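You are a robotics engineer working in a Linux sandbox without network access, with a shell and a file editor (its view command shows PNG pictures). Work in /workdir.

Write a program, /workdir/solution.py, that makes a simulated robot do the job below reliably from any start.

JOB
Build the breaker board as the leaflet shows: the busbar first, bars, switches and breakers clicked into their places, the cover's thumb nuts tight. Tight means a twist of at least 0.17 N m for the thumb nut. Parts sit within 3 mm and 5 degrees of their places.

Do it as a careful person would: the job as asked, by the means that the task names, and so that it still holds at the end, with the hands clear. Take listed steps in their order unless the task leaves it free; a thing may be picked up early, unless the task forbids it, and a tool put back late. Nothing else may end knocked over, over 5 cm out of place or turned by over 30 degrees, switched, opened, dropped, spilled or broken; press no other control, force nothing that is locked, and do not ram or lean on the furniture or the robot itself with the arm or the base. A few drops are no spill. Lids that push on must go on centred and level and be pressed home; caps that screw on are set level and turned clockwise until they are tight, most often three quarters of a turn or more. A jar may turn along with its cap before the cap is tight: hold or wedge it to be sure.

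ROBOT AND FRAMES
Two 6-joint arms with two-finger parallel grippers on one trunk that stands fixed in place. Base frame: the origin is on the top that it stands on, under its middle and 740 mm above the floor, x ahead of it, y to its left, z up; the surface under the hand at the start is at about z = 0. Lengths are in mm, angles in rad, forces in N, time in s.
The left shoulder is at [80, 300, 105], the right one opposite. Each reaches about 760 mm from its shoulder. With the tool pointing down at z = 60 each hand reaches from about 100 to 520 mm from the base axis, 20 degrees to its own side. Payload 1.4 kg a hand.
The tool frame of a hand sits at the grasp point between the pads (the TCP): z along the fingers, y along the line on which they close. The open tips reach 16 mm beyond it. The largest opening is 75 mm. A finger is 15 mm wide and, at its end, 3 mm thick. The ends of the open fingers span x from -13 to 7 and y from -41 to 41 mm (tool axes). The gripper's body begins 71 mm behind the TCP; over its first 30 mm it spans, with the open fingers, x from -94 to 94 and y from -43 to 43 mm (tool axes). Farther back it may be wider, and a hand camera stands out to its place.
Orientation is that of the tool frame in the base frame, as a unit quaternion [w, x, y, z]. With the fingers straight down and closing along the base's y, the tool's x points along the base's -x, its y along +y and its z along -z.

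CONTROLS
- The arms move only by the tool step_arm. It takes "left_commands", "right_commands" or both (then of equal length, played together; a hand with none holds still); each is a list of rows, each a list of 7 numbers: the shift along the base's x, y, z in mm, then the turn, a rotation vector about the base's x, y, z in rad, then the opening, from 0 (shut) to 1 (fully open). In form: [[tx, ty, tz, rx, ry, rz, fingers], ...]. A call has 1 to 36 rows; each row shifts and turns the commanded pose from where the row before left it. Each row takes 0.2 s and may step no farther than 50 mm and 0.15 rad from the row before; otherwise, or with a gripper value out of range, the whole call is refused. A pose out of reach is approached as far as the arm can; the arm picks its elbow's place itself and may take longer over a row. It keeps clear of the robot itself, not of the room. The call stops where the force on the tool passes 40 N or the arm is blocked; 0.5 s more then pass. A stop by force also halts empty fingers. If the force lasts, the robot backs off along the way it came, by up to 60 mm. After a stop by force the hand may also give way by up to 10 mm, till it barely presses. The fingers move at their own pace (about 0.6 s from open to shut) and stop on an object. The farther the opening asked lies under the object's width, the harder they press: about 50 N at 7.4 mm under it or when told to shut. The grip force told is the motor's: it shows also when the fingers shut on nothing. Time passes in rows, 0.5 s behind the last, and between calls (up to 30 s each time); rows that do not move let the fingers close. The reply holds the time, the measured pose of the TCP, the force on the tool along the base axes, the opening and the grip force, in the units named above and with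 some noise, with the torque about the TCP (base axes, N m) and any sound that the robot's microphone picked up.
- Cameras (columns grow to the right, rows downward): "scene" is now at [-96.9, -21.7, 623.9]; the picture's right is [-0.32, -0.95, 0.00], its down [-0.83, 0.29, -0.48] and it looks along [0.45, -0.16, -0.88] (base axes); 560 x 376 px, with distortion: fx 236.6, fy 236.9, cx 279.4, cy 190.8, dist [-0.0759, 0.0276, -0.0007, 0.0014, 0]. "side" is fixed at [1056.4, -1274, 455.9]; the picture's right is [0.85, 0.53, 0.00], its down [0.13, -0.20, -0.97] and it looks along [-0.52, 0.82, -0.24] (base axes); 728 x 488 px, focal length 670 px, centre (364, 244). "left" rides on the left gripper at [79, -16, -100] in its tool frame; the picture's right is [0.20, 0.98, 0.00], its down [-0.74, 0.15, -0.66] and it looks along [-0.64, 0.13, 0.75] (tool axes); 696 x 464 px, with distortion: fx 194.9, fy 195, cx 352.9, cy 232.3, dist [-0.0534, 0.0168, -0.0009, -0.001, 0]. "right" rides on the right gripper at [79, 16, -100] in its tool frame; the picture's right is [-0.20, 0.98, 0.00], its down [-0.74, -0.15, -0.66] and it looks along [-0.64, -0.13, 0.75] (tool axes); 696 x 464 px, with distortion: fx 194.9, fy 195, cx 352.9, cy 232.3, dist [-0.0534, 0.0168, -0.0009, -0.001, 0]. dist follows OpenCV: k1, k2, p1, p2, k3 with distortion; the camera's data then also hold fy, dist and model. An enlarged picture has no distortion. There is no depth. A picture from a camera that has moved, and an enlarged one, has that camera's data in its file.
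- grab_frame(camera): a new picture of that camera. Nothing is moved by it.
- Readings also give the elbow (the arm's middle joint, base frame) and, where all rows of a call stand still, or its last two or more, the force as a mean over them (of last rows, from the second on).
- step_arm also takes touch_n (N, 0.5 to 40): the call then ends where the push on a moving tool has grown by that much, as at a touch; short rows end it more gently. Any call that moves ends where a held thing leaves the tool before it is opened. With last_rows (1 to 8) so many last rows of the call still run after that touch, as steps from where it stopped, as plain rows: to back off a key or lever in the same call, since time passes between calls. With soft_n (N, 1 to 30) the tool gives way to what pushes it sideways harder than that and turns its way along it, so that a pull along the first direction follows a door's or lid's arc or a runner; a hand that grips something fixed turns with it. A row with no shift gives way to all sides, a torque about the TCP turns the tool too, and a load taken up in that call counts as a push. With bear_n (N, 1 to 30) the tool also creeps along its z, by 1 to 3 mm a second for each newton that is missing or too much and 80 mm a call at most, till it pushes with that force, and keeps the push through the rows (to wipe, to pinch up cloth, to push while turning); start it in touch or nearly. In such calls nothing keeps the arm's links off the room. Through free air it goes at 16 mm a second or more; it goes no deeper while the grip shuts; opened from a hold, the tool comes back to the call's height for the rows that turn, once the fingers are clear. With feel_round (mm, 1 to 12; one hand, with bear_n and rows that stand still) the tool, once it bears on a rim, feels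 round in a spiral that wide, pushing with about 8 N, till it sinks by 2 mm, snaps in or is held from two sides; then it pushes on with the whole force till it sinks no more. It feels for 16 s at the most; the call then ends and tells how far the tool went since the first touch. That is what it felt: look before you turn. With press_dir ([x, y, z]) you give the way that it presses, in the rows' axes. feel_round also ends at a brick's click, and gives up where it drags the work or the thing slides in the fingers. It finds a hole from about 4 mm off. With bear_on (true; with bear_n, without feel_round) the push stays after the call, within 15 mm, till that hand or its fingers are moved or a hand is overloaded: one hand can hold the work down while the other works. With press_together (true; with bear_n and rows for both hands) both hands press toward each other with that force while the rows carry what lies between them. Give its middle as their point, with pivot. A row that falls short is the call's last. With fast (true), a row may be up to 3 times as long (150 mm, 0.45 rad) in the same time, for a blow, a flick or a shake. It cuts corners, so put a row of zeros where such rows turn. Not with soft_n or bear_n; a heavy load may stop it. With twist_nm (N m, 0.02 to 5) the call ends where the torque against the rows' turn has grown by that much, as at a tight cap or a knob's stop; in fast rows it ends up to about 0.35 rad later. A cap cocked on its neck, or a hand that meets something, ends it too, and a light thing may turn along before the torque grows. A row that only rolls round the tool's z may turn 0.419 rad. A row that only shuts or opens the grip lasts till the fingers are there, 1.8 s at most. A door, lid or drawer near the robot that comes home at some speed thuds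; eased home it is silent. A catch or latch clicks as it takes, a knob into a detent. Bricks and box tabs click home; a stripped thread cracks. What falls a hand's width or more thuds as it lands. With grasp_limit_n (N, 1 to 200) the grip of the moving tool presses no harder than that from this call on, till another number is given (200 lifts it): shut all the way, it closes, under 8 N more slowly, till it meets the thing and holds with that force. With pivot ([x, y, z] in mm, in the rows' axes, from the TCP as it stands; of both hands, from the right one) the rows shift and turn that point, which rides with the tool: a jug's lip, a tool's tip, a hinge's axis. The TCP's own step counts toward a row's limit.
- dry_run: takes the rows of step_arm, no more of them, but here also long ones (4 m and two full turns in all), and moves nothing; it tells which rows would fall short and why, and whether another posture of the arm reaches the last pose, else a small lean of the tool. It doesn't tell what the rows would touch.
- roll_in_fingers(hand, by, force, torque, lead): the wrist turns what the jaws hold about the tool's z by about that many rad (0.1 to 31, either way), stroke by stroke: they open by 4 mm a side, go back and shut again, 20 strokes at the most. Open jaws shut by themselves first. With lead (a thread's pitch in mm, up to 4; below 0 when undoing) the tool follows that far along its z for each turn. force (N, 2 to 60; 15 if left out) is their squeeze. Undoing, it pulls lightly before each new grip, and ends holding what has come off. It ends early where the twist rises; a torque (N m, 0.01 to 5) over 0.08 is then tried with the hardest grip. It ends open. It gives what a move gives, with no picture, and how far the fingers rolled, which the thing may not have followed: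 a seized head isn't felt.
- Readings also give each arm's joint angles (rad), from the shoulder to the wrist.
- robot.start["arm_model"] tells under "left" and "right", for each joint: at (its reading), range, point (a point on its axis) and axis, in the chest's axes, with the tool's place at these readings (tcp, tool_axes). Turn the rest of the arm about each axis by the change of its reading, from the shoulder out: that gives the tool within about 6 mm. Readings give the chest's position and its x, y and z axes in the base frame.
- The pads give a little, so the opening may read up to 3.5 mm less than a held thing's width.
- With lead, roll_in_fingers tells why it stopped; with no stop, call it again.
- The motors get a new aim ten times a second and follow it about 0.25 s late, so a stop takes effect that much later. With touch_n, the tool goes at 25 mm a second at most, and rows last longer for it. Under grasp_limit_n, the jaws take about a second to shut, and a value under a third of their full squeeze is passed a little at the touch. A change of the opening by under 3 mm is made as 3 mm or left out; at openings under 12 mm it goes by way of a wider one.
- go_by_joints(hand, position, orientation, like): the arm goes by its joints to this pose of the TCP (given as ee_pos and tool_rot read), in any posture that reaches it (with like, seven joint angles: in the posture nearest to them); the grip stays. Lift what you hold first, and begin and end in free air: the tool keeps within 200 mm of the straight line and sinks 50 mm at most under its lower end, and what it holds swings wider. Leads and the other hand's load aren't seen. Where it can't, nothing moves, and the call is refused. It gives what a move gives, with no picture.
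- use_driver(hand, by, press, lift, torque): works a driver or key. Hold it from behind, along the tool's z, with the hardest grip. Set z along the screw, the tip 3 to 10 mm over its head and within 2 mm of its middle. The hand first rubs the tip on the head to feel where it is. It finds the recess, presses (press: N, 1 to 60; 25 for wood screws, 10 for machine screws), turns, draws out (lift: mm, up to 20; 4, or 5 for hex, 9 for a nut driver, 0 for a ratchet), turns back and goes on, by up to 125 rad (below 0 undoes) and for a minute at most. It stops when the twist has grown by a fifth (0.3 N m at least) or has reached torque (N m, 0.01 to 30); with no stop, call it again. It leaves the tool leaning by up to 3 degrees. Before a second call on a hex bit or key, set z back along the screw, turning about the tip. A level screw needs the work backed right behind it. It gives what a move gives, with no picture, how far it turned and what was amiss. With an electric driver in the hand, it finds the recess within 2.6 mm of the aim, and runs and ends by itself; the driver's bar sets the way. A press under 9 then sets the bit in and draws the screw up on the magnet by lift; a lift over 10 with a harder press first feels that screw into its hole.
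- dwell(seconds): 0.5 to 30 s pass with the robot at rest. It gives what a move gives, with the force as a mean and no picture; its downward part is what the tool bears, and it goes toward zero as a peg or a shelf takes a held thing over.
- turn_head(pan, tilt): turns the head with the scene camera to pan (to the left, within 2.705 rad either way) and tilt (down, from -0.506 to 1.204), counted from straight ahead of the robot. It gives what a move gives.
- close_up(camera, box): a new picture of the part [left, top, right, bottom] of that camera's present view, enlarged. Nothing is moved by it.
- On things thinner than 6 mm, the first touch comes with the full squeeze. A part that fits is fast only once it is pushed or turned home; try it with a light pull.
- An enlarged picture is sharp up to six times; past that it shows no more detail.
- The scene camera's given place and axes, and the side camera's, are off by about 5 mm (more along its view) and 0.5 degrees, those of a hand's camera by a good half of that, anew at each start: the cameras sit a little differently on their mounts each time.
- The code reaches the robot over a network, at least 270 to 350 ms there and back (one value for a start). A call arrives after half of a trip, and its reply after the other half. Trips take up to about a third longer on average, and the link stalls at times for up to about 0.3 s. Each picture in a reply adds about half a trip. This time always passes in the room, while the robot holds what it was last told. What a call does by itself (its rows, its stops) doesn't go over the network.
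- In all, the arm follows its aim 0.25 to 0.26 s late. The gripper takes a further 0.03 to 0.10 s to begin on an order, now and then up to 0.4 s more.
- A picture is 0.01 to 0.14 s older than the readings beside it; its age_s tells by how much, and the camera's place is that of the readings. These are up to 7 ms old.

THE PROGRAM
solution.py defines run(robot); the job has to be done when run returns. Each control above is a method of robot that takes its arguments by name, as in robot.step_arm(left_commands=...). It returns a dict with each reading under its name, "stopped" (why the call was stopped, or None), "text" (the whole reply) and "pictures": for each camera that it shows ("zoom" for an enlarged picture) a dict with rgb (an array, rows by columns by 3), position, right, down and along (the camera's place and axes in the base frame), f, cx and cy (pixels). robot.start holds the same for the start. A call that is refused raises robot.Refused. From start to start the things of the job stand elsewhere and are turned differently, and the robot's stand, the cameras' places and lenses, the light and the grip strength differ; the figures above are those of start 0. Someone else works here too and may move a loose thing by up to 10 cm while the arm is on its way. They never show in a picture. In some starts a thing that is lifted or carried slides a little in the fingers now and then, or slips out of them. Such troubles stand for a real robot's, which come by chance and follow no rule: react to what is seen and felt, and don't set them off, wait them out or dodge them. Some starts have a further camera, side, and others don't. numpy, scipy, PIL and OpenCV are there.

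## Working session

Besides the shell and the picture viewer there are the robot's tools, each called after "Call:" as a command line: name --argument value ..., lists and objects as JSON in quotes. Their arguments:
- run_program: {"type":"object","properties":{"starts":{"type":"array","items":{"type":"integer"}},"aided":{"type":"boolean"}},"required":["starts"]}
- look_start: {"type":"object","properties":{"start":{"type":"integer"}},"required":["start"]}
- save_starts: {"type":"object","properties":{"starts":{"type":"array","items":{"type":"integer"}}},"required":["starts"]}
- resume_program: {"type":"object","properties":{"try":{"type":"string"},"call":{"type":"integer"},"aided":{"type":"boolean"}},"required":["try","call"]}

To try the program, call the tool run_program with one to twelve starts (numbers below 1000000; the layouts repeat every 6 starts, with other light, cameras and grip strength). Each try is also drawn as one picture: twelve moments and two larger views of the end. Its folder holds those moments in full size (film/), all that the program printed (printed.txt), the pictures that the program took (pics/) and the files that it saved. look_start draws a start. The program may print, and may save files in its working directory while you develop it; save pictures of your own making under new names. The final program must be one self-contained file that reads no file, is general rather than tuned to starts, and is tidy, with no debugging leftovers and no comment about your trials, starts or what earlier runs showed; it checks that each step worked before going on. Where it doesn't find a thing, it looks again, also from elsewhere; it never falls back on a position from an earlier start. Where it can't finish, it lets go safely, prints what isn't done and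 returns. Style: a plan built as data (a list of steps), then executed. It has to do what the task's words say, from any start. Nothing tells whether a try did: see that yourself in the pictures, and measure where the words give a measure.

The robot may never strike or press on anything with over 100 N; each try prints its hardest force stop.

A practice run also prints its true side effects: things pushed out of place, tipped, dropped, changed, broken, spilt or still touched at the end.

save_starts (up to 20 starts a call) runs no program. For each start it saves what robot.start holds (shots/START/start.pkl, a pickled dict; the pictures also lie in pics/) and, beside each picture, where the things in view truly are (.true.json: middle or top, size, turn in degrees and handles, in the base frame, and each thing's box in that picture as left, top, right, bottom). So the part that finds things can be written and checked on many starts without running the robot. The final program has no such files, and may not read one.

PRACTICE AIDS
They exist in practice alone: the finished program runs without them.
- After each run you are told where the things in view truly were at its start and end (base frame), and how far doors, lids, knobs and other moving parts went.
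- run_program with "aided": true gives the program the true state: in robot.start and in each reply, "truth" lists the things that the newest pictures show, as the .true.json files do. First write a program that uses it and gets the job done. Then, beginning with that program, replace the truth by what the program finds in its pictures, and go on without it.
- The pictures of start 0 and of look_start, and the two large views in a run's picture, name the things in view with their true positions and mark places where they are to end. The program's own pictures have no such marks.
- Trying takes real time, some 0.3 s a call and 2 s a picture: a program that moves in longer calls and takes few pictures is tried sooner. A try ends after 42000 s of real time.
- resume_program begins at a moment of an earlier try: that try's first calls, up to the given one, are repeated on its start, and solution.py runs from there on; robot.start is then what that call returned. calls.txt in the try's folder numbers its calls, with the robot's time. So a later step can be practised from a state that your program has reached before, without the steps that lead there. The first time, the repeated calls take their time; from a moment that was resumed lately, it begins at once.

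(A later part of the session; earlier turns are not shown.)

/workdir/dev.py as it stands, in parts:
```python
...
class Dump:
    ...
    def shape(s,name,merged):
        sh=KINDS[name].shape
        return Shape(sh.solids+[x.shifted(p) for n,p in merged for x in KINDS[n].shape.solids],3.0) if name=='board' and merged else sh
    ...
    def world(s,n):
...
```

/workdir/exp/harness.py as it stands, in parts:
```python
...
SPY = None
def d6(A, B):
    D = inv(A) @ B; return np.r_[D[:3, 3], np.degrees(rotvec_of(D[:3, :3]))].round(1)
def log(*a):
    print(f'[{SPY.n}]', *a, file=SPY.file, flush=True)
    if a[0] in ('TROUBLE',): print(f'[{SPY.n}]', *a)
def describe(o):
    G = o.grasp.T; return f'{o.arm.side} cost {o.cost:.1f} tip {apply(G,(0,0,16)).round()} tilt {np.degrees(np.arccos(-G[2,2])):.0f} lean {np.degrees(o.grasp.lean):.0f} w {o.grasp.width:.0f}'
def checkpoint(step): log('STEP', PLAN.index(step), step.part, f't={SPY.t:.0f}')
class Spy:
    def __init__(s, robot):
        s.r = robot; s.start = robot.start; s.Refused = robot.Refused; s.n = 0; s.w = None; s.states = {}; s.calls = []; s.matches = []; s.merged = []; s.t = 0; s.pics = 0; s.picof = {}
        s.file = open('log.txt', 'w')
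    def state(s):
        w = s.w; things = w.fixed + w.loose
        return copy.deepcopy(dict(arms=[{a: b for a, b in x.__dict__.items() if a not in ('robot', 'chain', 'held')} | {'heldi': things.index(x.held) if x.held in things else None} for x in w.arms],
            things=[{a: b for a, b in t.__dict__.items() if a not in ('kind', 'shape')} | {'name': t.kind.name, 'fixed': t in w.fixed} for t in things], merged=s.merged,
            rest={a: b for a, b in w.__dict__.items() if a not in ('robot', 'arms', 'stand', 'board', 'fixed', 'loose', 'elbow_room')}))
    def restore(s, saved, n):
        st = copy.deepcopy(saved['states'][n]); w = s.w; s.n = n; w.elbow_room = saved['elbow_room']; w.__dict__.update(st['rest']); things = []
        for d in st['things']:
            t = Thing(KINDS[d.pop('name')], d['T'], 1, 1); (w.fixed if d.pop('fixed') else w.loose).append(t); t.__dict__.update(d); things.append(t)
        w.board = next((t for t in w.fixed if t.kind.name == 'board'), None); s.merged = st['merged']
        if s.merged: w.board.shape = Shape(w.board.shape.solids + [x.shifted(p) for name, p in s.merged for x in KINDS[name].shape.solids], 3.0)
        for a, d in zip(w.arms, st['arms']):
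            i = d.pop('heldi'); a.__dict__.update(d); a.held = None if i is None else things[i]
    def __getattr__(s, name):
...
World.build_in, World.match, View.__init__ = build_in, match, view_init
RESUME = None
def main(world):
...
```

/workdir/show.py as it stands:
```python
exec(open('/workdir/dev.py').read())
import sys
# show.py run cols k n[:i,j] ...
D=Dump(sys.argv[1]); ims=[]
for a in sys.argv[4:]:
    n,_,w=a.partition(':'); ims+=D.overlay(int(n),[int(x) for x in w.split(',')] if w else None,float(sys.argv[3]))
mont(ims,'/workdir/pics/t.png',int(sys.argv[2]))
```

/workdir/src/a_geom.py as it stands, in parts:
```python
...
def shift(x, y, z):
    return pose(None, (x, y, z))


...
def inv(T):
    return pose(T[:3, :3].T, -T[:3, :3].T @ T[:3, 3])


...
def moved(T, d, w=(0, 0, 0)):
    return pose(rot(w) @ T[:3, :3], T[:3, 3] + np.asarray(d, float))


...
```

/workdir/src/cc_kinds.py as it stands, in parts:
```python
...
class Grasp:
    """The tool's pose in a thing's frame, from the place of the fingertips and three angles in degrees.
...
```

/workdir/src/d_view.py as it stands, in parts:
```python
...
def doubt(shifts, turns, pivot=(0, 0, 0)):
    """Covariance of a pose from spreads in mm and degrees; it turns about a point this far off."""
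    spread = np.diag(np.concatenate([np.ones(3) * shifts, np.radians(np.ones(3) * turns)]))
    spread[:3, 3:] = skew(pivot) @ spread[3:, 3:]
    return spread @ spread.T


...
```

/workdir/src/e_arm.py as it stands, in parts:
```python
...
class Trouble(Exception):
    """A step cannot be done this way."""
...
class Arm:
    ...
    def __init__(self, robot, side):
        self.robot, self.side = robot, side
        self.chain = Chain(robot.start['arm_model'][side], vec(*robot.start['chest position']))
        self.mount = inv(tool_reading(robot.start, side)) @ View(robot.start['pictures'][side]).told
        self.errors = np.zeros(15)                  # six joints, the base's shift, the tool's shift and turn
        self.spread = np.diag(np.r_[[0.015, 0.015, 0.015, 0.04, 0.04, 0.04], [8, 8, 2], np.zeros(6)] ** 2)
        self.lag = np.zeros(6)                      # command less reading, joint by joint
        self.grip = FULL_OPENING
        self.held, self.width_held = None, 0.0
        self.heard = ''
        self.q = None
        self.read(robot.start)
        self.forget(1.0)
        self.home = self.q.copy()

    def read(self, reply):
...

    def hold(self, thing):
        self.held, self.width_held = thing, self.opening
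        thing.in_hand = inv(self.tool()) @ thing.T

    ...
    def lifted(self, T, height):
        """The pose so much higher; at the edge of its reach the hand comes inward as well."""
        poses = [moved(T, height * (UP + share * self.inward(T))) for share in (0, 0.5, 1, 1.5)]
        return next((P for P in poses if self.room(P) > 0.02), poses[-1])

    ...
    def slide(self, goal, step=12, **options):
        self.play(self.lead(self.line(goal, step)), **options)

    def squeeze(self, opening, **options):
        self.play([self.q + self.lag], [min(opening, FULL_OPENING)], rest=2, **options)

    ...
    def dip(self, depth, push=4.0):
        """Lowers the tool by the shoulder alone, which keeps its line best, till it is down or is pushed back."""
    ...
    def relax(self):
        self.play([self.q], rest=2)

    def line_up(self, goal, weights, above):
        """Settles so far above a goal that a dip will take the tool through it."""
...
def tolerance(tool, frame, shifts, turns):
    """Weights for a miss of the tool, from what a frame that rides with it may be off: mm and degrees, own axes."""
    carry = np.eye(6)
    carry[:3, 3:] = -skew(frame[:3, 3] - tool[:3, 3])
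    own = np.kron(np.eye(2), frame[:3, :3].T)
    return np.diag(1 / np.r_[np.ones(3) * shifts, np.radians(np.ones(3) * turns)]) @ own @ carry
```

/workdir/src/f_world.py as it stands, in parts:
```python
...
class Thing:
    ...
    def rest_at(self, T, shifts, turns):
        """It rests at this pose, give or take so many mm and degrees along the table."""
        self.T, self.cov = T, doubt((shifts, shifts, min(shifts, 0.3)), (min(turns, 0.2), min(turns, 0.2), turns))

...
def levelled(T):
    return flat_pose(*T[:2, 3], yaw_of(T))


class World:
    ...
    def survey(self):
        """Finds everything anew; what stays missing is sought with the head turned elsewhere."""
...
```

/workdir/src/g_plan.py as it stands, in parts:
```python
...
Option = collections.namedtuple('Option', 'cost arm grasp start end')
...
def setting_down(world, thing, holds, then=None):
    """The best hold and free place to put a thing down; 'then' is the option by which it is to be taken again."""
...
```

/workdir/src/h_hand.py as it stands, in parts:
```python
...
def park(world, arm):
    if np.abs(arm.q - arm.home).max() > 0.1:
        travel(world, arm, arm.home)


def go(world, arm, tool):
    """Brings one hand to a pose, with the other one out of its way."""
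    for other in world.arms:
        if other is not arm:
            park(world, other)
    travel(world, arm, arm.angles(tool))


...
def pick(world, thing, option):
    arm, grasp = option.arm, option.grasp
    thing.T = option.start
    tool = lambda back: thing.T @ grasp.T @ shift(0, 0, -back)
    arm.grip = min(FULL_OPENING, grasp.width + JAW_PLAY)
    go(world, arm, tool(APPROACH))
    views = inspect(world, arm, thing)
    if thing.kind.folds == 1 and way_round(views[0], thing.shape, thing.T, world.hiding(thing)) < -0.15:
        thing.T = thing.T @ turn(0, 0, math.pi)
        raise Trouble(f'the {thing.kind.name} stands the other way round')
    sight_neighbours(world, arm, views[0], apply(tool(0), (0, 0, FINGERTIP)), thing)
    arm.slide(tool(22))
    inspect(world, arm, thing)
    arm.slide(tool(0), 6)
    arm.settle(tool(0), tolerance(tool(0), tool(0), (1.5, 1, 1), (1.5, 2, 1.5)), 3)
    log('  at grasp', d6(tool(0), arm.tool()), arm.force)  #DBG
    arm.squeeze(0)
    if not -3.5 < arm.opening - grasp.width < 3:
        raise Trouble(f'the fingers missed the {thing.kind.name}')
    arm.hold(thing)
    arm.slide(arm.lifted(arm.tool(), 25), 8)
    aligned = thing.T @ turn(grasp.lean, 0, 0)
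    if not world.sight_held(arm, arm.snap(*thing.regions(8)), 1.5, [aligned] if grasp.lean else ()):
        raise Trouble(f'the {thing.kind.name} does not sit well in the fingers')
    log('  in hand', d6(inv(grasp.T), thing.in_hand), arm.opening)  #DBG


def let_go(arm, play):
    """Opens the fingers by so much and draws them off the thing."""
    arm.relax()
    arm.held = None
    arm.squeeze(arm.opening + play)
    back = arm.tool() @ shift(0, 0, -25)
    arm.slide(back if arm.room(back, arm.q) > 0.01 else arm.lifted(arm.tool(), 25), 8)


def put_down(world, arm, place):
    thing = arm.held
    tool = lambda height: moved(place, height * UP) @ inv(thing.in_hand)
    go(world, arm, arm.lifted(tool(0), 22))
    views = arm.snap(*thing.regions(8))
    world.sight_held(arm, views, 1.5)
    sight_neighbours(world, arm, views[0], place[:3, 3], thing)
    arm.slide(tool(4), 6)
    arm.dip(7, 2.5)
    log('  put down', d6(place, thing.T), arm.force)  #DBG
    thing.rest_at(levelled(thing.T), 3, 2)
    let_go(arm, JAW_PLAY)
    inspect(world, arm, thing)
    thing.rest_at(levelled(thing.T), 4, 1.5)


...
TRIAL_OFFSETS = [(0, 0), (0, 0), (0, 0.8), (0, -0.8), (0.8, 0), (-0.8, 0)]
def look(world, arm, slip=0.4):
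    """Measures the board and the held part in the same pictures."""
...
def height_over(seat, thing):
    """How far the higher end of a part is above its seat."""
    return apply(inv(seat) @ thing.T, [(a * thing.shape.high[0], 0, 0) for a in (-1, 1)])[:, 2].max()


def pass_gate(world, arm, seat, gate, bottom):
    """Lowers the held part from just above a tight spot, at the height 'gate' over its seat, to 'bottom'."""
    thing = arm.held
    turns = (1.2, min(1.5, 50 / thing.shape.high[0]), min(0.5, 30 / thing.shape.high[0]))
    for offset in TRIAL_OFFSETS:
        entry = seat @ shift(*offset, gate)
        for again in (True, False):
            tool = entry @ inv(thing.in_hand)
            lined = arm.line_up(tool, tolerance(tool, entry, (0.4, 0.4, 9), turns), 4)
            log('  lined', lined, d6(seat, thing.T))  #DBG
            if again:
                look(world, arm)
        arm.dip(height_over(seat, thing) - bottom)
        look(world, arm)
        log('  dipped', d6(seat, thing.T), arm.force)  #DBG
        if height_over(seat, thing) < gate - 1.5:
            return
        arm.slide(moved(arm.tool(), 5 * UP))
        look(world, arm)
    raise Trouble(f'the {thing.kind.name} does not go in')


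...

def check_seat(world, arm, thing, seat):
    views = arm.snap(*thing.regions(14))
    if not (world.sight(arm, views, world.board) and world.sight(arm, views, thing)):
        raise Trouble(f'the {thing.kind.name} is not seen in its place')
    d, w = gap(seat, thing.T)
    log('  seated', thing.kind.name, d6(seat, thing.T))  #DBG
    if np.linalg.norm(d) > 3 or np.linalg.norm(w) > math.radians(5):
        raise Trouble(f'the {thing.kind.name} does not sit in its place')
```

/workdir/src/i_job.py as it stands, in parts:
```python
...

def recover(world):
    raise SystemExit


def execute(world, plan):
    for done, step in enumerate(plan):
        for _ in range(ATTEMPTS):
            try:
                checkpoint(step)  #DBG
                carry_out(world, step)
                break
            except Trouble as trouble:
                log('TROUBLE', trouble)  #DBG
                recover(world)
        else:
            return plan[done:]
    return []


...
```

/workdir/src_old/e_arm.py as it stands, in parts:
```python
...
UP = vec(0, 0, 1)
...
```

```bash
cd /workdir && cut -c1-160 runs/018*/log.txt | tail -n +18 | head -120
```

```text
[16] find thumb nut [(0.64, [303.0, -288.0], 5), (0.28, [701.0, 323.0], 0), (0.23, [752.0, -375.0], -3)]
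[16]    travel right [ 412. -161.  126.] height 0 spare 1 margins [22 22]
[18]    match board [(0.58, 335)] [-4.7  1.2 -1.4 -1.3  0.1 -1.8]
[18] STEP 0 busbar t=48
[18] MOVE busbar [ 442.2 -417.9] right cost 0.0 tip [-3.  0.  4.] tilt 10 lean 0 w 7 direct
[18]    travel right [ 430. -413.   64.] height 0 spare 1 margins [22 22]
[22]    match busbar [(0.41, 749)] [-1.8  0.5 -0.2 -0.7 -0.4 -0.4]
[26]    match busbar [(0.39, 802)] [-0.7  0.6 -0.4 -0.7 -0.   0.4]
[30]   at grasp [-3.5  0.2 -1.9 -0.6 -0.9  0.2] [-1.   0.1 -0.6]
[35]    match busbar [(0.4, 468)] [ 2.3  0.5  1.3  0.2 -0.4 -0.2]
[35]   in hand [-1.8 -0.1 -2.  -0.4  0.6 -0.1] 5.9
[35]    travel right [ 385. -186.   66.] height 70 spare -0.2 margins [21. 16.]
[39]    match board [(0.7, 1246)] [-0.5 -0.3  0.7  0.1  0.4  0. ]
[39]    match busbar [(0.38, 491)] [ 0.1  0.1 -0.5  0.4  0.2  0. ]
[43]    match board [(0.71, 1150)] [ 0.2 -0.9 -0.8 -0.   0.4 -0.3]
[43]    match busbar [(0.37, 490)] [ 0.2  0.  -0.   0.1 -0.2  0.1]
[51]   lined True [ 0.7  1.1 14.2  0.2 -0.2  0.1]
[54]    match board [(0.71, 1117)] [ 0.4  0.3  0.5  0.  -0.2  0.1]
[54]    match busbar [(0.37, 490)] [-0.1  0.   0.1  0.   0.1 -0. ]
[54]   lined True [ 0.2  0.8 13.8  0.2  0.  -0.1]
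[61]    match board [(0.71, 984)] [-0.  -0.6 -0.7 -0.2  0.1 -0. ]
[61]    match busbar [(0.32, 466)] [ 0.2  0.1 -0.1  0.4 -0.3  0. ]
[61]   dipped [ 1.2 -0.1  0.2 -1.4  0.3  0.1] [-3.5  0.   3.5]
[62]   press 10 [0.2 0.9 5.8] [ 0. -0.  0.]
[63]   press 15 [ 0.3  0.3 10.9] [ 0. -0.  0.]
[64]   press 20 [ 0.9  0.5 16.9] [ 0. -0. -0.]
[65]   press 25 [ 1.3  0.5 21.9] [ 0.1  0.1 -0. ]
[66]   press 30 [ 0.8  0.5 25.9] [ 0.1  0.  -0. ]
[67]   press 35 [ 0.8  0.7 29.9] [ 0.  -0.1  0. ]
[68]   press 40 [ 0.5  1.1 36.2] [ 0.  -0.2  0. ]
[74]    match board [(0.72, 1123)] [-0.8  1.4  0.7  0.3 -0.1  0.2]
[74]    match busbar [(0.36, 621)] [-0.8  0.4 -0.1  0.6  0.1  0. ]
[74]   seated busbar [ 1.2 -0.  -0.6  0.6 -0.1  0. ]
[74] STEP 1 blue neutral bar t=119
[74] MOVE blue neutral bar [ 496.6 -345.2] right cost 3.1 tip [-3.  0.  5.] tilt 12 lean 0 w 12 direct
[74]    travel right [ 488. -332.   65.] height 95 spare 1.0 margins [ 4. 22.]
[77]    match blue neutral bar [(0.29, 838)] [-1.8 -1.3  1.  -0.1 -0.  -0.4]
[77]    match cover [(0.51, 274)] [-2.2 -4.2  0.4 -0.2  0.1  0.5]
[80]    match blue neutral bar [(0.3, 891)] [-0.4  0.8  0.3 -0.1  0.   0. ]
[83]   at grasp [ 0.8  0.2 -0.4  0.3 -0.5 -0.2] [-0.2 -0.1  0.2]
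[87]    match blue neutral bar [(0.37, 683)] [ 1.1  0.4  0.6 -0.  -0.4 -0.3]
[87]   in hand [ 1.9  0.3  0.2  0.3  0.2 -0.4] 10.8
[87]    travel right [419. -78.  68.] height 120 spare 1.0 margins [19. 22.]
[90]    match board [(0.62, 1124)] [-1.4 -1.7  1.6  0.   0.5 -0.3]
[90]    match blue neutral bar [(0.32, 689)] [ 0.  -0.1 -0.3  0.2 -0.1  0.1]
[93]    match board [(0.63, 988)] [ 0.7 -0.2 -1.   0.1  0.2 -0.2]
[93]    match blue neutral bar [(0.31, 685)] [ 0.1  0.1 -0.1  0.1 -0.   0.1]
[98]   lined True [ 0.1  0.8  8.5 -0.3 -0.   0.1]
[100]    match board [(0.63, 976)] [-0.9  0.2 -0.5 -0.1  0.  -0. ]
[100]    match blue neutral bar [(0.31, 690)] [-0.1 -0.   0.1  0.1  0.  -0.1]
[110]   lined False [ 1.   0.3  7.5 -0.4 -0.  -0.4]
[114]    match board [(0.59, 985)] [ 0.5 -0.3 -0.1 -0.1  0.1 -0.1]
[114]    match blue neutral bar [(0.31, 689)] [-0.3 -0.1  0.2 -0.4  0.  -0. ]
[114]   dipped [-0.2 -0.3  2.9 -1.3  0.1 -0.4] [-1.6 -0.8  5.2]
[117]    match board [(0.62, 955)] [-0.1  0.8  0.8  0.2  0.1  0. ]
[117]    match blue neutral bar [(0.32, 685)] [ 0.1  0.1 -0.1  0.2  0.   0.1]
[125]   lined True [ 0.2  0.9  8.3  0.5 -0.5  0.2]
[127]    match board [(0.64, 983)] [-0.8 -0.1  0.1 -0.   0.   0.2]
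[127]    match blue neutral bar [(0.31, 688)] [-0.1 -0.2  0.1 -0.4 -0.  -0.1]
[132]   lined True [ 0.3  1.   8.2  0.2 -0.1  0.2]
[137]    match board [(0.63, 977)] [ 0.1 -0.7 -1.  -0.2  0.1 -0. ]
[137]    match blue neutral bar [(0.31, 693)] [ 0.1 -0.1 -0.1 -0.5 -0.1 -0. ]
[137]   dipped [-0.5  0.1  3.1 -1.   0.   0.3] [-2.5 -2.   4.7]
[140]    match board [(0.63, 975)] [-0.2  0.9  0.8  0.1 -0.   0.1]
[140]    match blue neutral bar [(0.31, 692)] [ 0.3  0.2 -0.2  0.6 -0.1  0. ]
[146]   lined True [-0.   1.6  7.4  0.1  0.1 -0.1]
[148]    match board [(0.63, 995)] [-0.6 -0.5  0.2  0.1  0.3 -0.3]
[148]    match blue neutral bar [(0.31, 694)] [-0.  -0.2  0.  -0.6  0.   0. ]
[158]   lined False [ 0.3  1.3  7.4 -0.5 -0.1 -0.2]
[162]    match board [(0.61, 975)] [ 0.2 -0.4 -0.5 -0.2 -0.  -0. ]
[162]    match blue neutral bar [(0.31, 683)] [ 0.  -0.1  0.  -0.2 -0.  -0.1]
[162]   dipped [-0.3 -0.2  2.8 -1.5 -0.  -0.2] [-2.  -1.4  4.9]
[165]    match board [(0.63, 946)] [0.7 0.3 0.6 0.1 0.  0.1]
[165]    match blue neutral bar [(0.31, 689)] [ 0.2  0.3 -0.1  0.7 -0.1  0.1]
[169]   lined True [ 0.4  0.1  7.7  0.8 -0.5  0.2]
[171]    match board [(0.64, 970)] [ 0.4  0.   0.1  0.  -0.   0. ]
[171]    match blue neutral bar [(0.31, 693)] [-0.2 -0.   0.1  0.  -0.  -0.1]
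[172]   lined True [ 0.4 -0.1  7.8  0.7 -0.6 -0. ]
[177]    match board [(0.63, 970)] [-0.5 -0.6 -0.9 -0.2  0.  -0.1]
[177]    match blue neutral bar [(0.32, 671)] [ 0.3 -0.2 -0.2 -0.5 -0.1 -0. ]
[177]   dipped [ 0.1 -0.1  2.5 -0.3 -0.4  0.1] [-0.9 -0.7  4.5]
[180]    match board [(0.63, 969)] [ 0.9  0.3  1.   0.1 -0.  -0. ]
[180]    match blue neutral bar [(0.31, 690)] [-0.1  0.2  0.1  0.2  0.  -0. ]
[187]   lined True [ 1.2  1.   9.5  0.6 -0.7  0. ]
[189]    match board [(0.64, 1012)] [-1.2 -1.7 -1.5 -0.2  0.3 -0.2]
[189]    match blue neutral bar [(0.31, 688)] [-0.3 -0.   0.2 -0.3  0.1  0. ]
[191]   lined True [ 1.1  0.8  8.5  0.1 -0.8 -0. ]
[195]    match board [(0.64, 967)] [ 0.5  0.5  0.1 -0.  -0.1  0.1]
[195]    match blue neutral bar [(0.31, 673)] [ 0.3 -0.1 -0.1 -0.1 -0.7 -0.1]
[195]   dipped [-0.7 -0.   3.1 -0.8 -0.9 -0. ] [-3.5 -1.5  6.1]
[198]    match board [(0.63, 962)] [ 0.5  0.3  0.5  0.1  0.  -0.1]
[198]    match blue neutral bar [(0.3, 695)] [-0.1  0.1  0.   0.1 -0.   0.1]
[208]   lined False [-0.5  0.6  8.3 -0.3 -0.9 -0.2]
[210]    match board [(0.64, 963)] [-0.4  0.3  0.5  0.   0.1  0. ]
[210]    match blue neutral bar [(0.3, 691)] [ 0.   0.1 -0.   0.2 -0.1 -0. ]
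[212]   lined True [-0.5  0.6  7.8 -0.1 -0.9 -0.1]
[217]    match board [(0.62, 974)] [-0.3 -0.4 -0.8 -0.2  0.   0. ]
[217]    match blue neutral bar [(0.31, 689)] [ 0.  -0.1 -0.  -0.4  0.1 -0. ]
[217]   dipped [-0.1 -0.3  3.  -1.2 -0.9 -0. ] [-1.7 -1.3  5.2]
[220]    match board [(0.63, 972)] [-0.3  0.5  1.3  0.1  0.   0. ]
[220]    match blue neutral bar [(0.31, 694)] [-0.1  0.3  0.1  0.7  0.   0. ]
[220] TROUBLE the blue neutral bar does not go in
```

```bash
cd /workdir && for r in 009 010 011 012 013; do echo == $r; grep -n "dipped\|seen\|press\|snap\|DONE\|down\|feel" runs/${r}*/printed.txt | cut -c1-130 | head -24; done; python3 show.py 018 2 1.2 177:1 171:1
```

```text
== 009
== 010
== 011
16:    vs=a.snap(t.corners(8)); w.sight(a,vs,t); keep('pre_'+t.name,vs,[t],w)
== 012
21:  down 11.0 [ 1.  -0.1 11.   0.   0.   0.1] [1.  0.3 0.1]
22:  down 9.0 [ 0.   0.5 11.   0.  -0.   0.2] [ 0.7 -0.2 -0. ]
23:  down 7.0 [-1.4 -0.2  7.9 -0.1 -0.1  0.1] [ 0.1 -0.6  0.3]
24:  down 5.0 [ 1.1 -0.1  7.1  0.1 -0.3 -0.5] [-0.  -0.1  0.6]
25:  down 3.0 [ 0.2  0.3  7.   0.2  0.  -0.3] [ 0.5 -0.6  3.2]
26:  down 1.0 [ 0.3  0.3  6.9  0.3  0.1 -0.2] [-0.4 -0.5  3.7]
27:  down -1.0 [-0.8  0.7  6.   0.3 -0.1  0.3] [ 0.8 -1.1  7.3]
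28:  press 8 [-0.8  0.3  6.   0.2 -0.1  0.3] [ 1.3 -0.5  6.3] [ 0.2  0.2 -0. ]
29:  press 12 [-0.7 -0.2  5.3  0.2  0.   0.2] [ 1.6 -0.7  7.4] [ 0.3  0.3 -0. ]
30:  press 16 [-0.5 -0.4  3.1  0.2 -0.   0.2] [ 1.4  0.1 12.2] [ 0.  0. -0.]
31:  press 20 [-0.7 -0.7  2.5  0.1  0.   0.2] [ 0.8 -0.1 17.8] [ 0.  -0.  -0.1]
32:  press 25 [-1.2 -2.1  1.3 -0.1  0.   0.2] [ 1.3 -0.3 21.8] [ 0.  0. -0.]
33:  press 30 [-1.5 -3.3  0.2 -0.2  0.1  0.1] [ 1.1 -0.2 26.4] [ 0.  -0.  -0.1]
36:DONE busbar [ 0.5 -1.  -0.6 -3.   0.5 -0.1] []
54:  down 6.0 [-1.3  2.1  7.9  0.4  0.   0.5] [-2.1 -2.  -0.5]
55:  down 4.0 [ 0.3  1.1  5.2  0.4  0.  -0.2] [0.3 0.5 3.9]
56:  down 2.0 [ 0.6  1.1  5.1  0.4 -0.1 -0.1] [0.3 0.8 5. ]
57:  press 8 [-0.3  0.9  4.4  0.2 -0.  -0. ] [-0.5  0.3  5.4] [-0.1 -0.2  0. ]
58:  press 12 [-0.2  0.4  3.9  0.1 -0.4  0.1] [ 0.4  0.8 11.2] [-0.  -0.1  0. ]
59:  press 16 [-0.7  0.5  3.5  0.  -0.4  0.2] [ 0.7  0.7 15.7] [-0.  -0.1  0. ]
60:  press 20 [-1.7  0.4  2.8  0.  -0.3  0.2] [ 0.7  0.5 19.5] [ 0.  -0.1  0. ]
61:  press 25 [-2.3 -1.6  0.6 -0.2 -0.2  0.3] [ 0.6  0.2 23.8] [ 0.1 -0.1 -0. ]
62:  press 30 [-1.8 -2.6 -2.  -0.1 -0.2  0.1] [ 0.6  0.1 27.5] [-0.  0.  0.]
65:DONE bluebar [-3.2  2.   5.9  0.2  0.2  0.1] []
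== 013
22:[39]   feel [ 2.8  4.4  7.8  1.4 -1.  -0.1] [-1.4 -0.9  8. ]
25:[41] seen [ 3.2  3.9  8.3 -1.1 -1.3 -0.2]
27:[44]   press 10 [-0.2 -8.5  8.3 -2.9 -0.8 -0.5] [0.3 1.1 6.3] [-0.1 -0.1  0. ]
28:[45]   press 20 [-0.8 -9.6  7.1 -2.7 -0.8 -0.5] [ 1.5  0.7 20. ] [0.2 0.2 0.1]
29:[46]   press 30 [ -2.5 -12.4   2.2  -3.2  -0.7  -0.4] [ 1.3 -0.2 27.9] [0.1 0.1 0. ]
30:[47]   press 36 [ -2.8 -12.8   1.6  -3.   -0.8  -0.4] [ 1.   0.  35.7] [0.1 0.1 0. ]
32:[50]   press 5 [ -5.6 -16.8   9.4  -2.7  -0.6  -0.4] [0.6 0.5 0.4] [ 0.   0.1 -0. ]
35:[55] DONE busbar [ -1.7 -15.9   5.7  -3.2  -3.7  -0.2] []
54:[88]   feel [-1.3  1.2  2.5  1.1  0.4 -0.2] [-1.7 -1.1  7.9]
57:[90] seen [ 0.   0.6  2.6  0.3 -0.1  0.1]
59:[93]   press 10 [ 0.1 -1.1  2.6  0.   0.1 -0. ] [0.9 0.2 9.2] [-0.1 -0.1  0. ]
60:[94]    ! None ['heard: snap']
61:[94]   press 20 [ 0.7 -2.1 -0.2 -0.  -0.2  0. ] [ 1.3  1.5 19.9] [-0.2  0.   0. ]
62:[95]   press 30 [-0.3 -4.2 -5.  -0.5 -0.1  0.1] [ 1.6  1.2 27.8] [-0.2  0.1  0. ]
63:[96]   press 36 [-1.2 -4.7 -7.2 -0.6 -0.1  0.2] [ 1.8  1.1 35.4] [-0.1  0.1 -0. ]
65:[99]   press 5 [ 0.3 -0.2  2.   1.3 -0.2  0.1] [1.9 0.9 3.6] [-0.1  0.1  0.1]
68:[104] DONE bluebar [-1.2  0.4  2.4  1.2  0.5 -0.2] []
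```

View /workdir/pics/t.png

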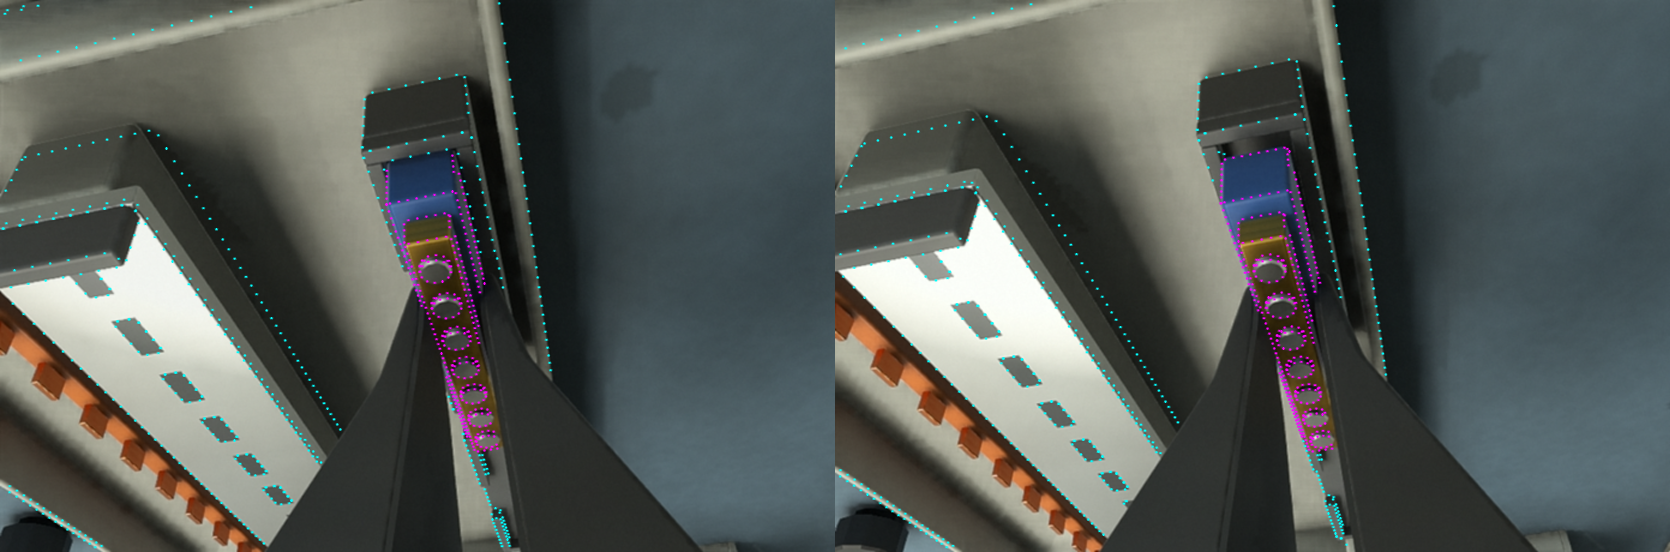

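```bash
cd /workdir && cat > sub.py <<'E'
def sub(p,a,b,n=1):
    p='/workdir/src/'+p if '/' not in p else p
    s=open(p).read(); assert a in s,(p,a); open(p,'w').write(s.replace(a,b) if n==0 else s.replace(a,b,n))
def cut(p,a,b,new):
    """replace from the start of a up to the start of b (b=None: the end)"""
    p='/workdir/src/'+p if '/' not in p else p
    s=open(p).read(); i=s.index(a); j=len(s) if b is None else s.index(b,i+1); open(p,'w').write(s[:i]+new+s[j:])
E
python3 - <<'E'
from sub import *
cut('h_hand.py','def pass_gate','def check_seat','''def lower_in(world, arm, seat, gates, offset):
    """Takes the held part down through each tight spot, lining it up just above; tells whether it got through."""
    thing = arm.held
    turns = (1.2, min(1.5, 50 / thing.shape.high[0]), min(0.5, 30 / thing.shape.high[0]))
    for gate, bottom in zip(gates, [g + 3 for g in gates[1:]] + [-2]):
        through = lambda: height_over(seat, thing) < gate - min(1.5, gate / 8)
        if through():
            continue
        entry = seat @ shift(*offset, gate)
        for again in (True, False):
            tool = entry @ inv(thing.in_hand)
            lined = arm.line_up(tool, tolerance(tool, entry, (0.4, 0.4, 9), turns), 4)
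            log('  lined', lined, d6(seat, thing.T))  #DBG
            if again:
                look(world, arm)
        arm.dip(height_over(seat, thing) - bottom)
        look(world, arm)
        log('  dipped', d6(seat, thing.T), arm.force)  #DBG
        if not through():
            return False
    return True


def press(arm, most):
    """Pushes the held part down harder and harder; tells whether it clicked."""
    for force in range(10, most + 1, 5):
        if 'snap' in arm.heard or arm.stopped:
            break
        arm.press(force)
        log('  press', force, arm.force, arm.torque)  #DBG
    arm.relax()
    return 'snap' in arm.heard


def lay(world, arm, seat, attempt):
    press(arm, 30)
    return True


def click(world, arm, seat, attempt):
    return press(arm, 40 if attempt == 0 else 55)


def rest(world, arm, seat, attempt):
    press(arm, 10)
    return True


def screw(world, arm, seat, attempt):
    raise SystemExit


def install(world, arm, step, seat):
    thing = arm.held
    over = lambda aside, height: seat @ shift(aside, 0, height) @ inv(thing.in_hand)
    go(world, arm, over(2 * step.aside, step.rise))
    look(world, arm, 1.5)
    arm.slide(over(step.aside, step.gates[0] + 7), 6)
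    arm.heard = ''
    for attempt, (x, y) in enumerate(TRIAL_OFFSETS):
        look(world, arm)
        if lower_in(world, arm, seat, step.gates, (x + step.aside / 15, y)) and step.fasten(world, arm, seat, attempt):
            thing.T, thing.cov = seat, doubt(1.5, 2)
            let_go(arm, 7)
            return
        arm.slide(moved(arm.tool(), 5 * UP))
    raise Trouble(f'the {thing.kind.name} does not go in')


''')
sub('h_hand.py','''    arm.relax()
    arm.held = None
''','''    arm.held = None
''')
sub('h_hand.py','''    thing.rest_at(levelled(thing.T), 3, 2)
''','''    thing.rest_at(levelled(thing.T), 3, 2)
    arm.relax()
''')
cut('i_job.py','def recover','def execute','''def recover(world):
    """Puts down what is held, takes both hands out of the way and looks over the table again."""
    for arm in world.arms:
        if np.abs(arm.q - arm.home).max() > 0.1:
            if not arm.held:
                arm.squeeze(max(arm.grip, arm.opening + 7))
            arm.slide(arm.lifted(arm.tool(), 25))
        if arm.held:
            hold = Option(0.0, arm, arm.grasp, None, None)
            put_down(world, arm, setting_down(world, arm.held, [hold]).end)
        park(world, arm)
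    world.survey()


''')
sub('h_hand.py','arm.hold(thing)','arm.hold(thing, grasp)')
sub('e_arm.py','''    def hold(self, thing):
        self.held, self.width_held = thing, self.opening''','''    def hold(self, thing, grasp):
        self.held, self.grasp, self.width_held = thing, grasp, self.opening''')
sub('e_arm.py','self.held, self.width_held = None, 0.0','self.held, self.grasp, self.width_held = None, None, 0.0')
sub('/workdir/exp/harness.py',"{a: b for a, b in x.__dict__.items() if a not in ('robot', 'chain', 'held')} |","{a: b for a, b in x.__dict__.items() if a not in ('robot', 'chain', 'held', 'grasp')} | {'graspv': x.grasp and x.grasp.__dict__} |")
sub('/workdir/exp/harness.py',"i = d.pop('heldi'); a.__dict__.update(d);","i = d.pop('heldi'); g = d.pop('graspv', None); a.grasp = Grasp((0, 0, 0), 0, 0, 0, 0, 0); a.grasp.__dict__.update(g or {}); a.__dict__.update(d);")
sub('/workdir/exp/harness.py',"if a[0] in ('TROUBLE',): print(f'[{SPY.n}]', *a)","""if a[0] in ('TROUBLE',):
        print(f'[{SPY.n}]', *a); SPY.troubles += 1
        if SPY.troubles >= MAX_TROUBLES: raise SystemExit""")
sub('/workdir/exp/harness.py',"s.picof = {}","s.troubles = 0")
sub('/workdir/exp/harness.py',"RESUME = None","RESUME, MAX_TROUBLES = None, 3")
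E
echo "RESUME=('018',74)" > exp/cfg.py; ./mk exp/cfg.py
```

```text
(no output)
```

Call:
resume_program --try "018_start18" --call 74

```text
start 18: the program ran to its end; ended at 397 s after 181 calls; force stops 0; side effects: none; picture: runs/019_start18/film.png
truly, at the start (base frame, mm): comb busbar middle [437.0, -408.0, 10.0], turned -21.0 degrees; breaker board cover middle [661.0, -305.0, 41.0], turned -43.0 degrees; blue neutral bar middle [491.0, -336.0, 10.0], turned -57.0 degrees; green earth bar middle [594.0, -419.0, 10.0], turned -34.0 degrees; black main switch middle [326.0, 147.0, 37.0], turned -11.0 degrees; orange safety switch middle [213.0, -238.0, 37.0], turned -66.0 degrees; red breaker middle [219.0, -54.0, 37.0], turned -54.0 degrees; yellow breaker middle [360.0, 1.0, 37.0], turned -58.0 degrees; yellow breaker middle [123.0, 44.0, 37.0], turned -71.0 degrees; blue breaker middle [126.0, -107.0, 37.0], turned -72.0 degrees; blue breaker middle [220.0, 194.0, 37.0], turned -43.0 degrees; green breaker middle [335.0, 50.0, 37.0], turned -49.0 degrees; thumb nut middle [300.0, -280.0, 9.0], turned -62.0 degrees; thumb nut middle [367.0, -284.0, 9.0], turned -48.0 degrees; torch middle [297.0, 410.0, 22.0], turned -25.0 degrees; leaflet middle [639.0, 34.0, 133.0], turned -44.0 degrees
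truly, at the end (base frame, mm): comb busbar middle [385.0, -182.0, 14.0], turned -45.0 degrees; breaker board cover middle [661.0, -305.0, 41.0], turned -43.0 degrees; blue neutral bar middle [421.0, -76.0, 28.0], turned -45.0 degrees; green earth bar middle [489.0, -144.0, 28.0], turned -45.0 degrees; black main switch middle [326.0, 147.0, 37.0], turned -11.0 degrees; orange safety switch middle [213.0, -238.0, 37.0], turned -66.0 degrees; red breaker middle [219.0, -54.0, 37.0], turned -54.0 degrees; yellow breaker middle [360.0, 1.0, 37.0], turned -58.0 degrees; yellow breaker middle [123.0, 44.0, 37.0], turned -71.0 degrees; blue breaker middle [126.0, -107.0, 37.0], turned -72.0 degrees; blue breaker middle [220.0, 194.0, 37.0], turned -43.0 degrees; green breaker middle [335.0, 50.0, 37.0], turned -49.0 degrees; thumb nut middle [300.0, -280.0, 9.0], turned -62.0 degrees; thumb nut middle [367.0, -284.0, 9.0], turned -48.0 degrees; torch middle [297.0, 410.0, 22.0], turned -25.0 degrees; leaflet middle [639.0, 34.0, 133.0], turned -44.0 degrees
[186] TROUBLE the green earth bar does not sit in its place
[222] TROUBLE the green earth bar cannot be grasped
[255] TROUBLE the green earth bar cannot be grasped
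calls 255 pics 102 sim 391s real 282s cpu 79s built 2
```

```bash
cd /workdir && grep -v "find " runs/019*/log.txt | cut -c1-160 | head -80; python3 show.py 019 2 1.2 186
```

```text
[74] STEP 1 blue neutral bar t=0
[74] MOVE blue neutral bar [ 496.6 -345.2] right cost 3.1 tip [-3.  0.  5.] tilt 12 lean 0 w 12 direct
[74]    travel right [ 488. -332.   65.] height 95 spare 1.0 margins [ 4. 22.]
[77]    match blue neutral bar [(0.29, 838)] [-1.6 -1.6  1.1 -0.  -0.1 -0.3]
[77]    match cover [(0.5, 275)] [-2.4 -4.5  0.4 -0.1  0.3  0.6]
[80]    match blue neutral bar [(0.33, 834)] [ 0.4  0.8  0.  -0.1  0.  -0.4]
[84]   at grasp [-0.1  0.8 -0.4 -0.2 -0.1 -0. ] [0.7 0.3 0.7]
[88]    match blue neutral bar [(0.37, 706)] [-0.1  1.4  0.2  0.  -0.4 -0.1]
[88]   in hand [-0.2  0.1 -0.1 -0.3 -0.3 -0.2] 10.8
[88]    travel right [421. -80.  69.] height 120 spare 1.0 margins [18. 22.]
[91]    match board [(0.63, 1132)] [-0.2 -2.   0.9  0.   0.4 -0.4]
[91]    match blue neutral bar [(0.33, 706)] [ 0.1  0.  -0.2  0.2 -0.1 -0. ]
[94]    match board [(0.64, 986)] [-0.3  0.2 -0.5  0.1  0.2 -0.1]
[94]    match blue neutral bar [(0.32, 705)] [-0.1  0.1  0.1  0.2  0.1  0. ]
[98]   lined True [ 0.1  0.7  8.3  0.3  0.4 -0.1]
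[100]    match board [(0.63, 985)] [-0.4 -0.2 -0.2 -0.1  0.1 -0. ]
[100]    match blue neutral bar [(0.31, 707)] [-0.1 -0.1  0.1 -0.1  0.  -0.1]
[100]   lined True [ 0.3  0.7  8.5  0.2  0.4 -0.1]
[106]    match board [(0.62, 988)] [ 0.2 -0.1 -0.7 -0.2 -0.   0.2]
[106]    match blue neutral bar [(0.31, 707)] [ 0.2 -0.1 -0.1 -0.3 -0.1 -0. ]
[106]   dipped [ 0.2 -0.   2.9 -1.   0.4 -0.1] [-3.4 -1.3  5.5]
[107]   press 10 [-1.1 -0.   6.4] [ 0.  -0.2 -0. ]
[108]   press 15 [-0.   0.4 10.5] [-0.  -0.2  0. ]
[109]   press 20 [ 0.9  0.8 17.8] [-0.  -0.1 -0. ]
[110]    ! step_arm None ['heard: snap']
[110]   press 25 [ 0.2  0.7 21.2] [-0.  -0.2 -0. ]
[115]    match board [(0.62, 1015)] [-1.2  1.   1.3  0.2  0.1  0.1]
[115]    match blue neutral bar [(0.32, 810)] [ 0.1 -0.5  1.2 -1.2 -0.2 -0.1]
[115]   seated blue neutral bar [ 0.1 -0.5  1.1 -1.2 -0.2 -0.1]
[115] STEP 2 green earth bar t=181
[115] MOVE green earth bar [ 599.5 -429.1] right cost 8.5 tip [-26.   0.   5.] tilt 18 lean 0 w 12 [ 520. -410.]
[115]    travel right [ 562. -404.   63.] height 145 spare 1.0 margins [11. 22.]
[118]    match green earth bar [(0.43, 764)] [-2.9  2.4  1.9  0.3 -0.2  0.3]
[118]    match cover [(0.74, 358)] [ 2.6  4.7 -2.5  0.  -0.4 -0.4]
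[121]    match green earth bar [(0.36, 819)] [-0.1 -0.   0.9  0.1  0.1 -0.1]
[125]   at grasp [ 2.3 -0.3  3.  -0.1 -0.2 -0.1] [ 1.  -0.8  1.4]
[129]    match green earth bar [(0.4, 458)] [-0.5  0.   1.2  0.5  0.3 -0.8]
[129]   in hand [ 0.6  0.1  4.6  0.4  0.6 -0.9] 11.2
[129]    travel right [ 489. -403.   37.] height 0 spare -0.3 margins [20. 21.]
[132]    match green earth bar [(0.4, 454)] [ 0.1  0.1 -0.2  0.  -0.1  0.2]
[137]   put down [-0.8  0.4  0.7  0.   0.5 -0.1] [-4.   1.3  3.2]
[142]    match green earth bar [(0.31, 836)] [ 0.1  0.1  1.1  0.8 -0.2  0.2]
[142] MOVE green earth bar [ 519.6 -409.3] right cost 0.0 tip [-3.  0.  5.] tilt 12 lean 0 w 12 direct
[142]    travel right [ 504. -406.   65.] height 70 spare 1.0 margins [ 9. 22.]
[145]    match green earth bar [(0.42, 878)] [ 1.2  0.1  0.5  0.2  0.2 -0.1]
[148]    match green earth bar [(0.32, 925)] [-0.4  0.2 -0.1  0.2  0.   0.2]
[152]   at grasp [-2.4  0.1 -3.4 -0.1 -0.5  0. ] [-2.2  0.  -0.5]
[156]    match green earth bar [(0.36, 719)] [ 0.5  0.4 -0.1  0.2 -0.5 -0.2]
[156]   in hand [-0.5  0.1 -4.1 -0.  -0.2 -0.1] 10.8
[156]    travel right [ 489. -148.   73.] height 145 spare 1.0 margins [20. 10.]
[159]    match board [(0.66, 1326)] [-0.  -1.4  0.2 -0.3  0.  -0.1]
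[159]    match green earth bar [(0.34, 720)] [ 0.  -0.1 -0.  -0.4 -0.2 -0.1]
[162]    match board [(0.65, 1215)] [ 0.7  1.1  0.3  0.2 -0.  -0.1]
[162]    match green earth bar [(0.34, 708)] [ 0.  -0.1  0.  -0.2 -0.1 -0.1]
[169]   lined True [ 0.   0.6  7.7  0.6 -0.5  0. ]
[171]    match board [(0.68, 1182)] [-0.8  0.3 -0.4 -0.   0.1  0.2]
[171]    match green earth bar [(0.35, 678)] [ 0.  -0.1  0.1 -0.2 -0.1 -0.2]
[172]   lined True [ 0.2  0.6  8.5  0.5 -0.4 -0.3]
[178]    match board [(0.68, 1172)] [ 0.5 -0.6 -0.9 -0.2 -0.  -0.1]
[178]    match green earth bar [(0.37, 654)] [-0.6 -0.1  0.4 -0.4  0.3 -0. ]
[178]   dipped [-0.3 -0.1  2.9 -0.7  0.1 -0.4] [-2.9 -1.   3.4]
[179]   press 10 [-0.   0.1  6. ] [ 0. -0. -0.]
[180]   press 15 [ 0.9  0.3 11.2] [-0.  -0.1 -0.1]
[181]    ! step_arm None ['heard: snap']
[181]   press 20 [ 1.1  0.6 18.6] [-0.1 -0.  -0. ]
[186]    match board [(0.67, 1337)] [-0.7  0.9  0.8  0.1 -0.1  0. ]
[186]    match green earth bar [(0.36, 840)] [-1.   3.5  2.6 11.   0.3 -0.2]
[186]   seated green earth bar [-1.   3.5  2.5 10.9  0.3 -0.3]
[186] TROUBLE the green earth bar does not sit in its place
[188]    travel right [ 219. -611.  121.] height 145 spare 1 margins [22 22]
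[222] STEP 2 green earth bar t=342
[222] TROUBLE the green earth bar cannot be grasped
[255] STEP 2 green earth bar t=391
[255] TROUBLE the green earth bar cannot be grasped
```

View /workdir/pics/t.png

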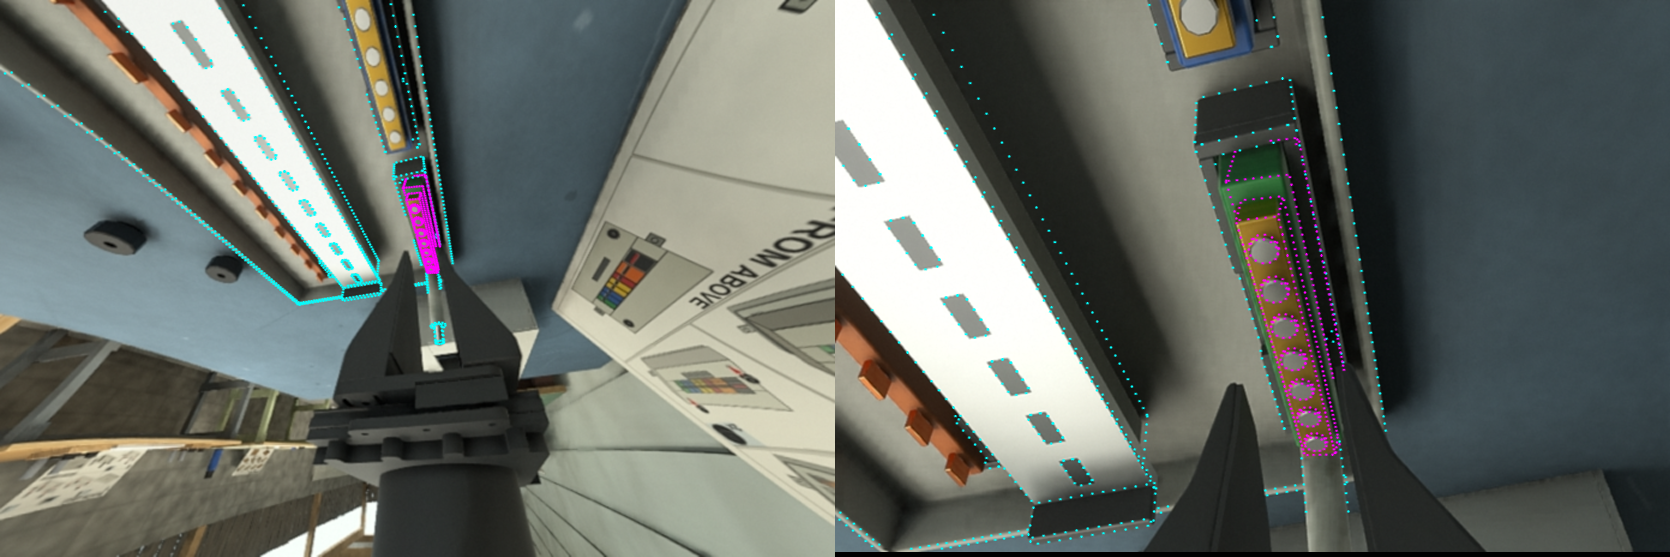

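```bash
cd /workdir && grep "find green e" runs/019*/log.txt | cut -c1-200; python3 - <<'E'
from sub import *
sub('h_hand.py','thing.T, thing.cov = seat, doubt(1.5, 2)','thing.T, thing.cov = seat, doubt(1.2, 0.5)')
sub('h_hand.py','(1.5, 1, 1), (1.5, 2, 1.5)), 3)','(1.5, 1, 1.2), (1.5, 2, 1.5)), 8)')
E
echo "RESUME=('019',115)" > exp/cfg.py; ./mk exp/cfg.py
```

```text
[200] find green earth bar [(0.02, [808.0, 296.0], 20), (0.01, [673.0, -132.0], 136), (0.0, [770.0, -370.0], 57)]
[211] find green earth bar [(0.01, [664.0, -125.0], 136), (0.0, [750.0, 283.0], 173), (0.0, [740.0, -351.0], 46)]
[222] find green earth bar [(0.21, [723.0, -370.0], 137), (0.18, [677.0, -327.0], 137), (0.01, [839.0, 295.0], 18)]
[233] find green earth bar [(0.02, [752.0, 266.0], 25), (0.0, [740.0, -355.0], 53), (0.0, [648.0, -302.0], 65)]
[244] find green earth bar [(0.01, [662.0, -125.0], 135), (0.0, [747.0, 283.0], 170), (0.0, [736.0, -346.0], 36)]
[255] find green earth bar [(0.34, [649.0, -276.0], 61), (0.2, [730.0, -376.0], 137), (0.02, [824.0, 285.0], 25)]
```

Call:
resume_program --try "019_start18" --call 115

```text
start 18: the program ran to its end; ended at 1006 s after 484 calls; force stops 0; side effects: none; picture: runs/020_start18/film.png
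truly, at the start (base frame, mm): comb busbar middle [437.0, -408.0, 10.0], turned -21.0 degrees; breaker board cover middle [661.0, -305.0, 41.0], turned -43.0 degrees; blue neutral bar middle [491.0, -336.0, 10.0], turned -57.0 degrees; green earth bar middle [594.0, -419.0, 10.0], turned -34.0 degrees; black main switch middle [326.0, 147.0, 37.0], turned -11.0 degrees; orange safety switch middle [213.0, -238.0, 37.0], turned -66.0 degrees; red breaker middle [219.0, -54.0, 37.0], turned -54.0 degrees; yellow breaker middle [360.0, 1.0, 37.0], turned -58.0 degrees; yellow breaker middle [123.0, 44.0, 37.0], turned -71.0 degrees; blue breaker middle [126.0, -107.0, 37.0], turned -72.0 degrees; blue breaker middle [220.0, 194.0, 37.0], turned -43.0 degrees; green breaker middle [335.0, 50.0, 37.0], turned -49.0 degrees; thumb nut middle [300.0, -280.0, 9.0], turned -62.0 degrees; thumb nut middle [367.0, -284.0, 9.0], turned -48.0 degrees; torch middle [297.0, 410.0, 22.0], turned -25.0 degrees; leaflet middle [639.0, 34.0, 133.0], turned -44.0 degrees
truly, at the end (base frame, mm): comb busbar middle [385.0, -182.0, 14.0], turned -45.0 degrees; breaker board cover middle [661.0, -305.0, 41.0], turned -43.0 degrees; blue neutral bar middle [421.0, -76.0, 28.0], turned -45.0 degrees; green earth bar middle [489.0, -144.0, 28.0], turned -45.0 degrees; black main switch middle [359.0, -105.0, 62.0], turned -45.0 degrees; orange safety switch middle [385.0, -130.0, 62.0], turned -45.0 degrees; red breaker middle [404.0, -149.0, 62.0], turned -45.0 degrees; yellow breaker middle [429.0, -175.0, 62.0], turned -45.0 degrees; yellow breaker middle [416.0, -162.0, 62.0], turned -45.0 degrees; blue breaker middle [442.0, -187.0, 62.0], turned -45.0 degrees; blue breaker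 middle [186.0, 162.0, 37.0], turned 46.0 degrees; green breaker middle [335.0, 50.0, 37.0], turned -49.0 degrees; thumb nut middle [300.0, -280.0, 9.0], turned -62.0 degrees; thumb nut middle [367.0, -284.0, 9.0], turned -48.0 degrees; torch middle [297.0, 410.0, 22.0], turned -25.0 degrees; leaflet middle [639.0, 34.0, 133.0], turned -44.0 degrees
[565] TROUBLE the arm was stopped on its way
[582] TROUBLE the arm was stopped on its way
[599] TROUBLE the arm was stopped on its way
calls 599 pics 178 sim 1006s real 738s cpu 49s built 9
```

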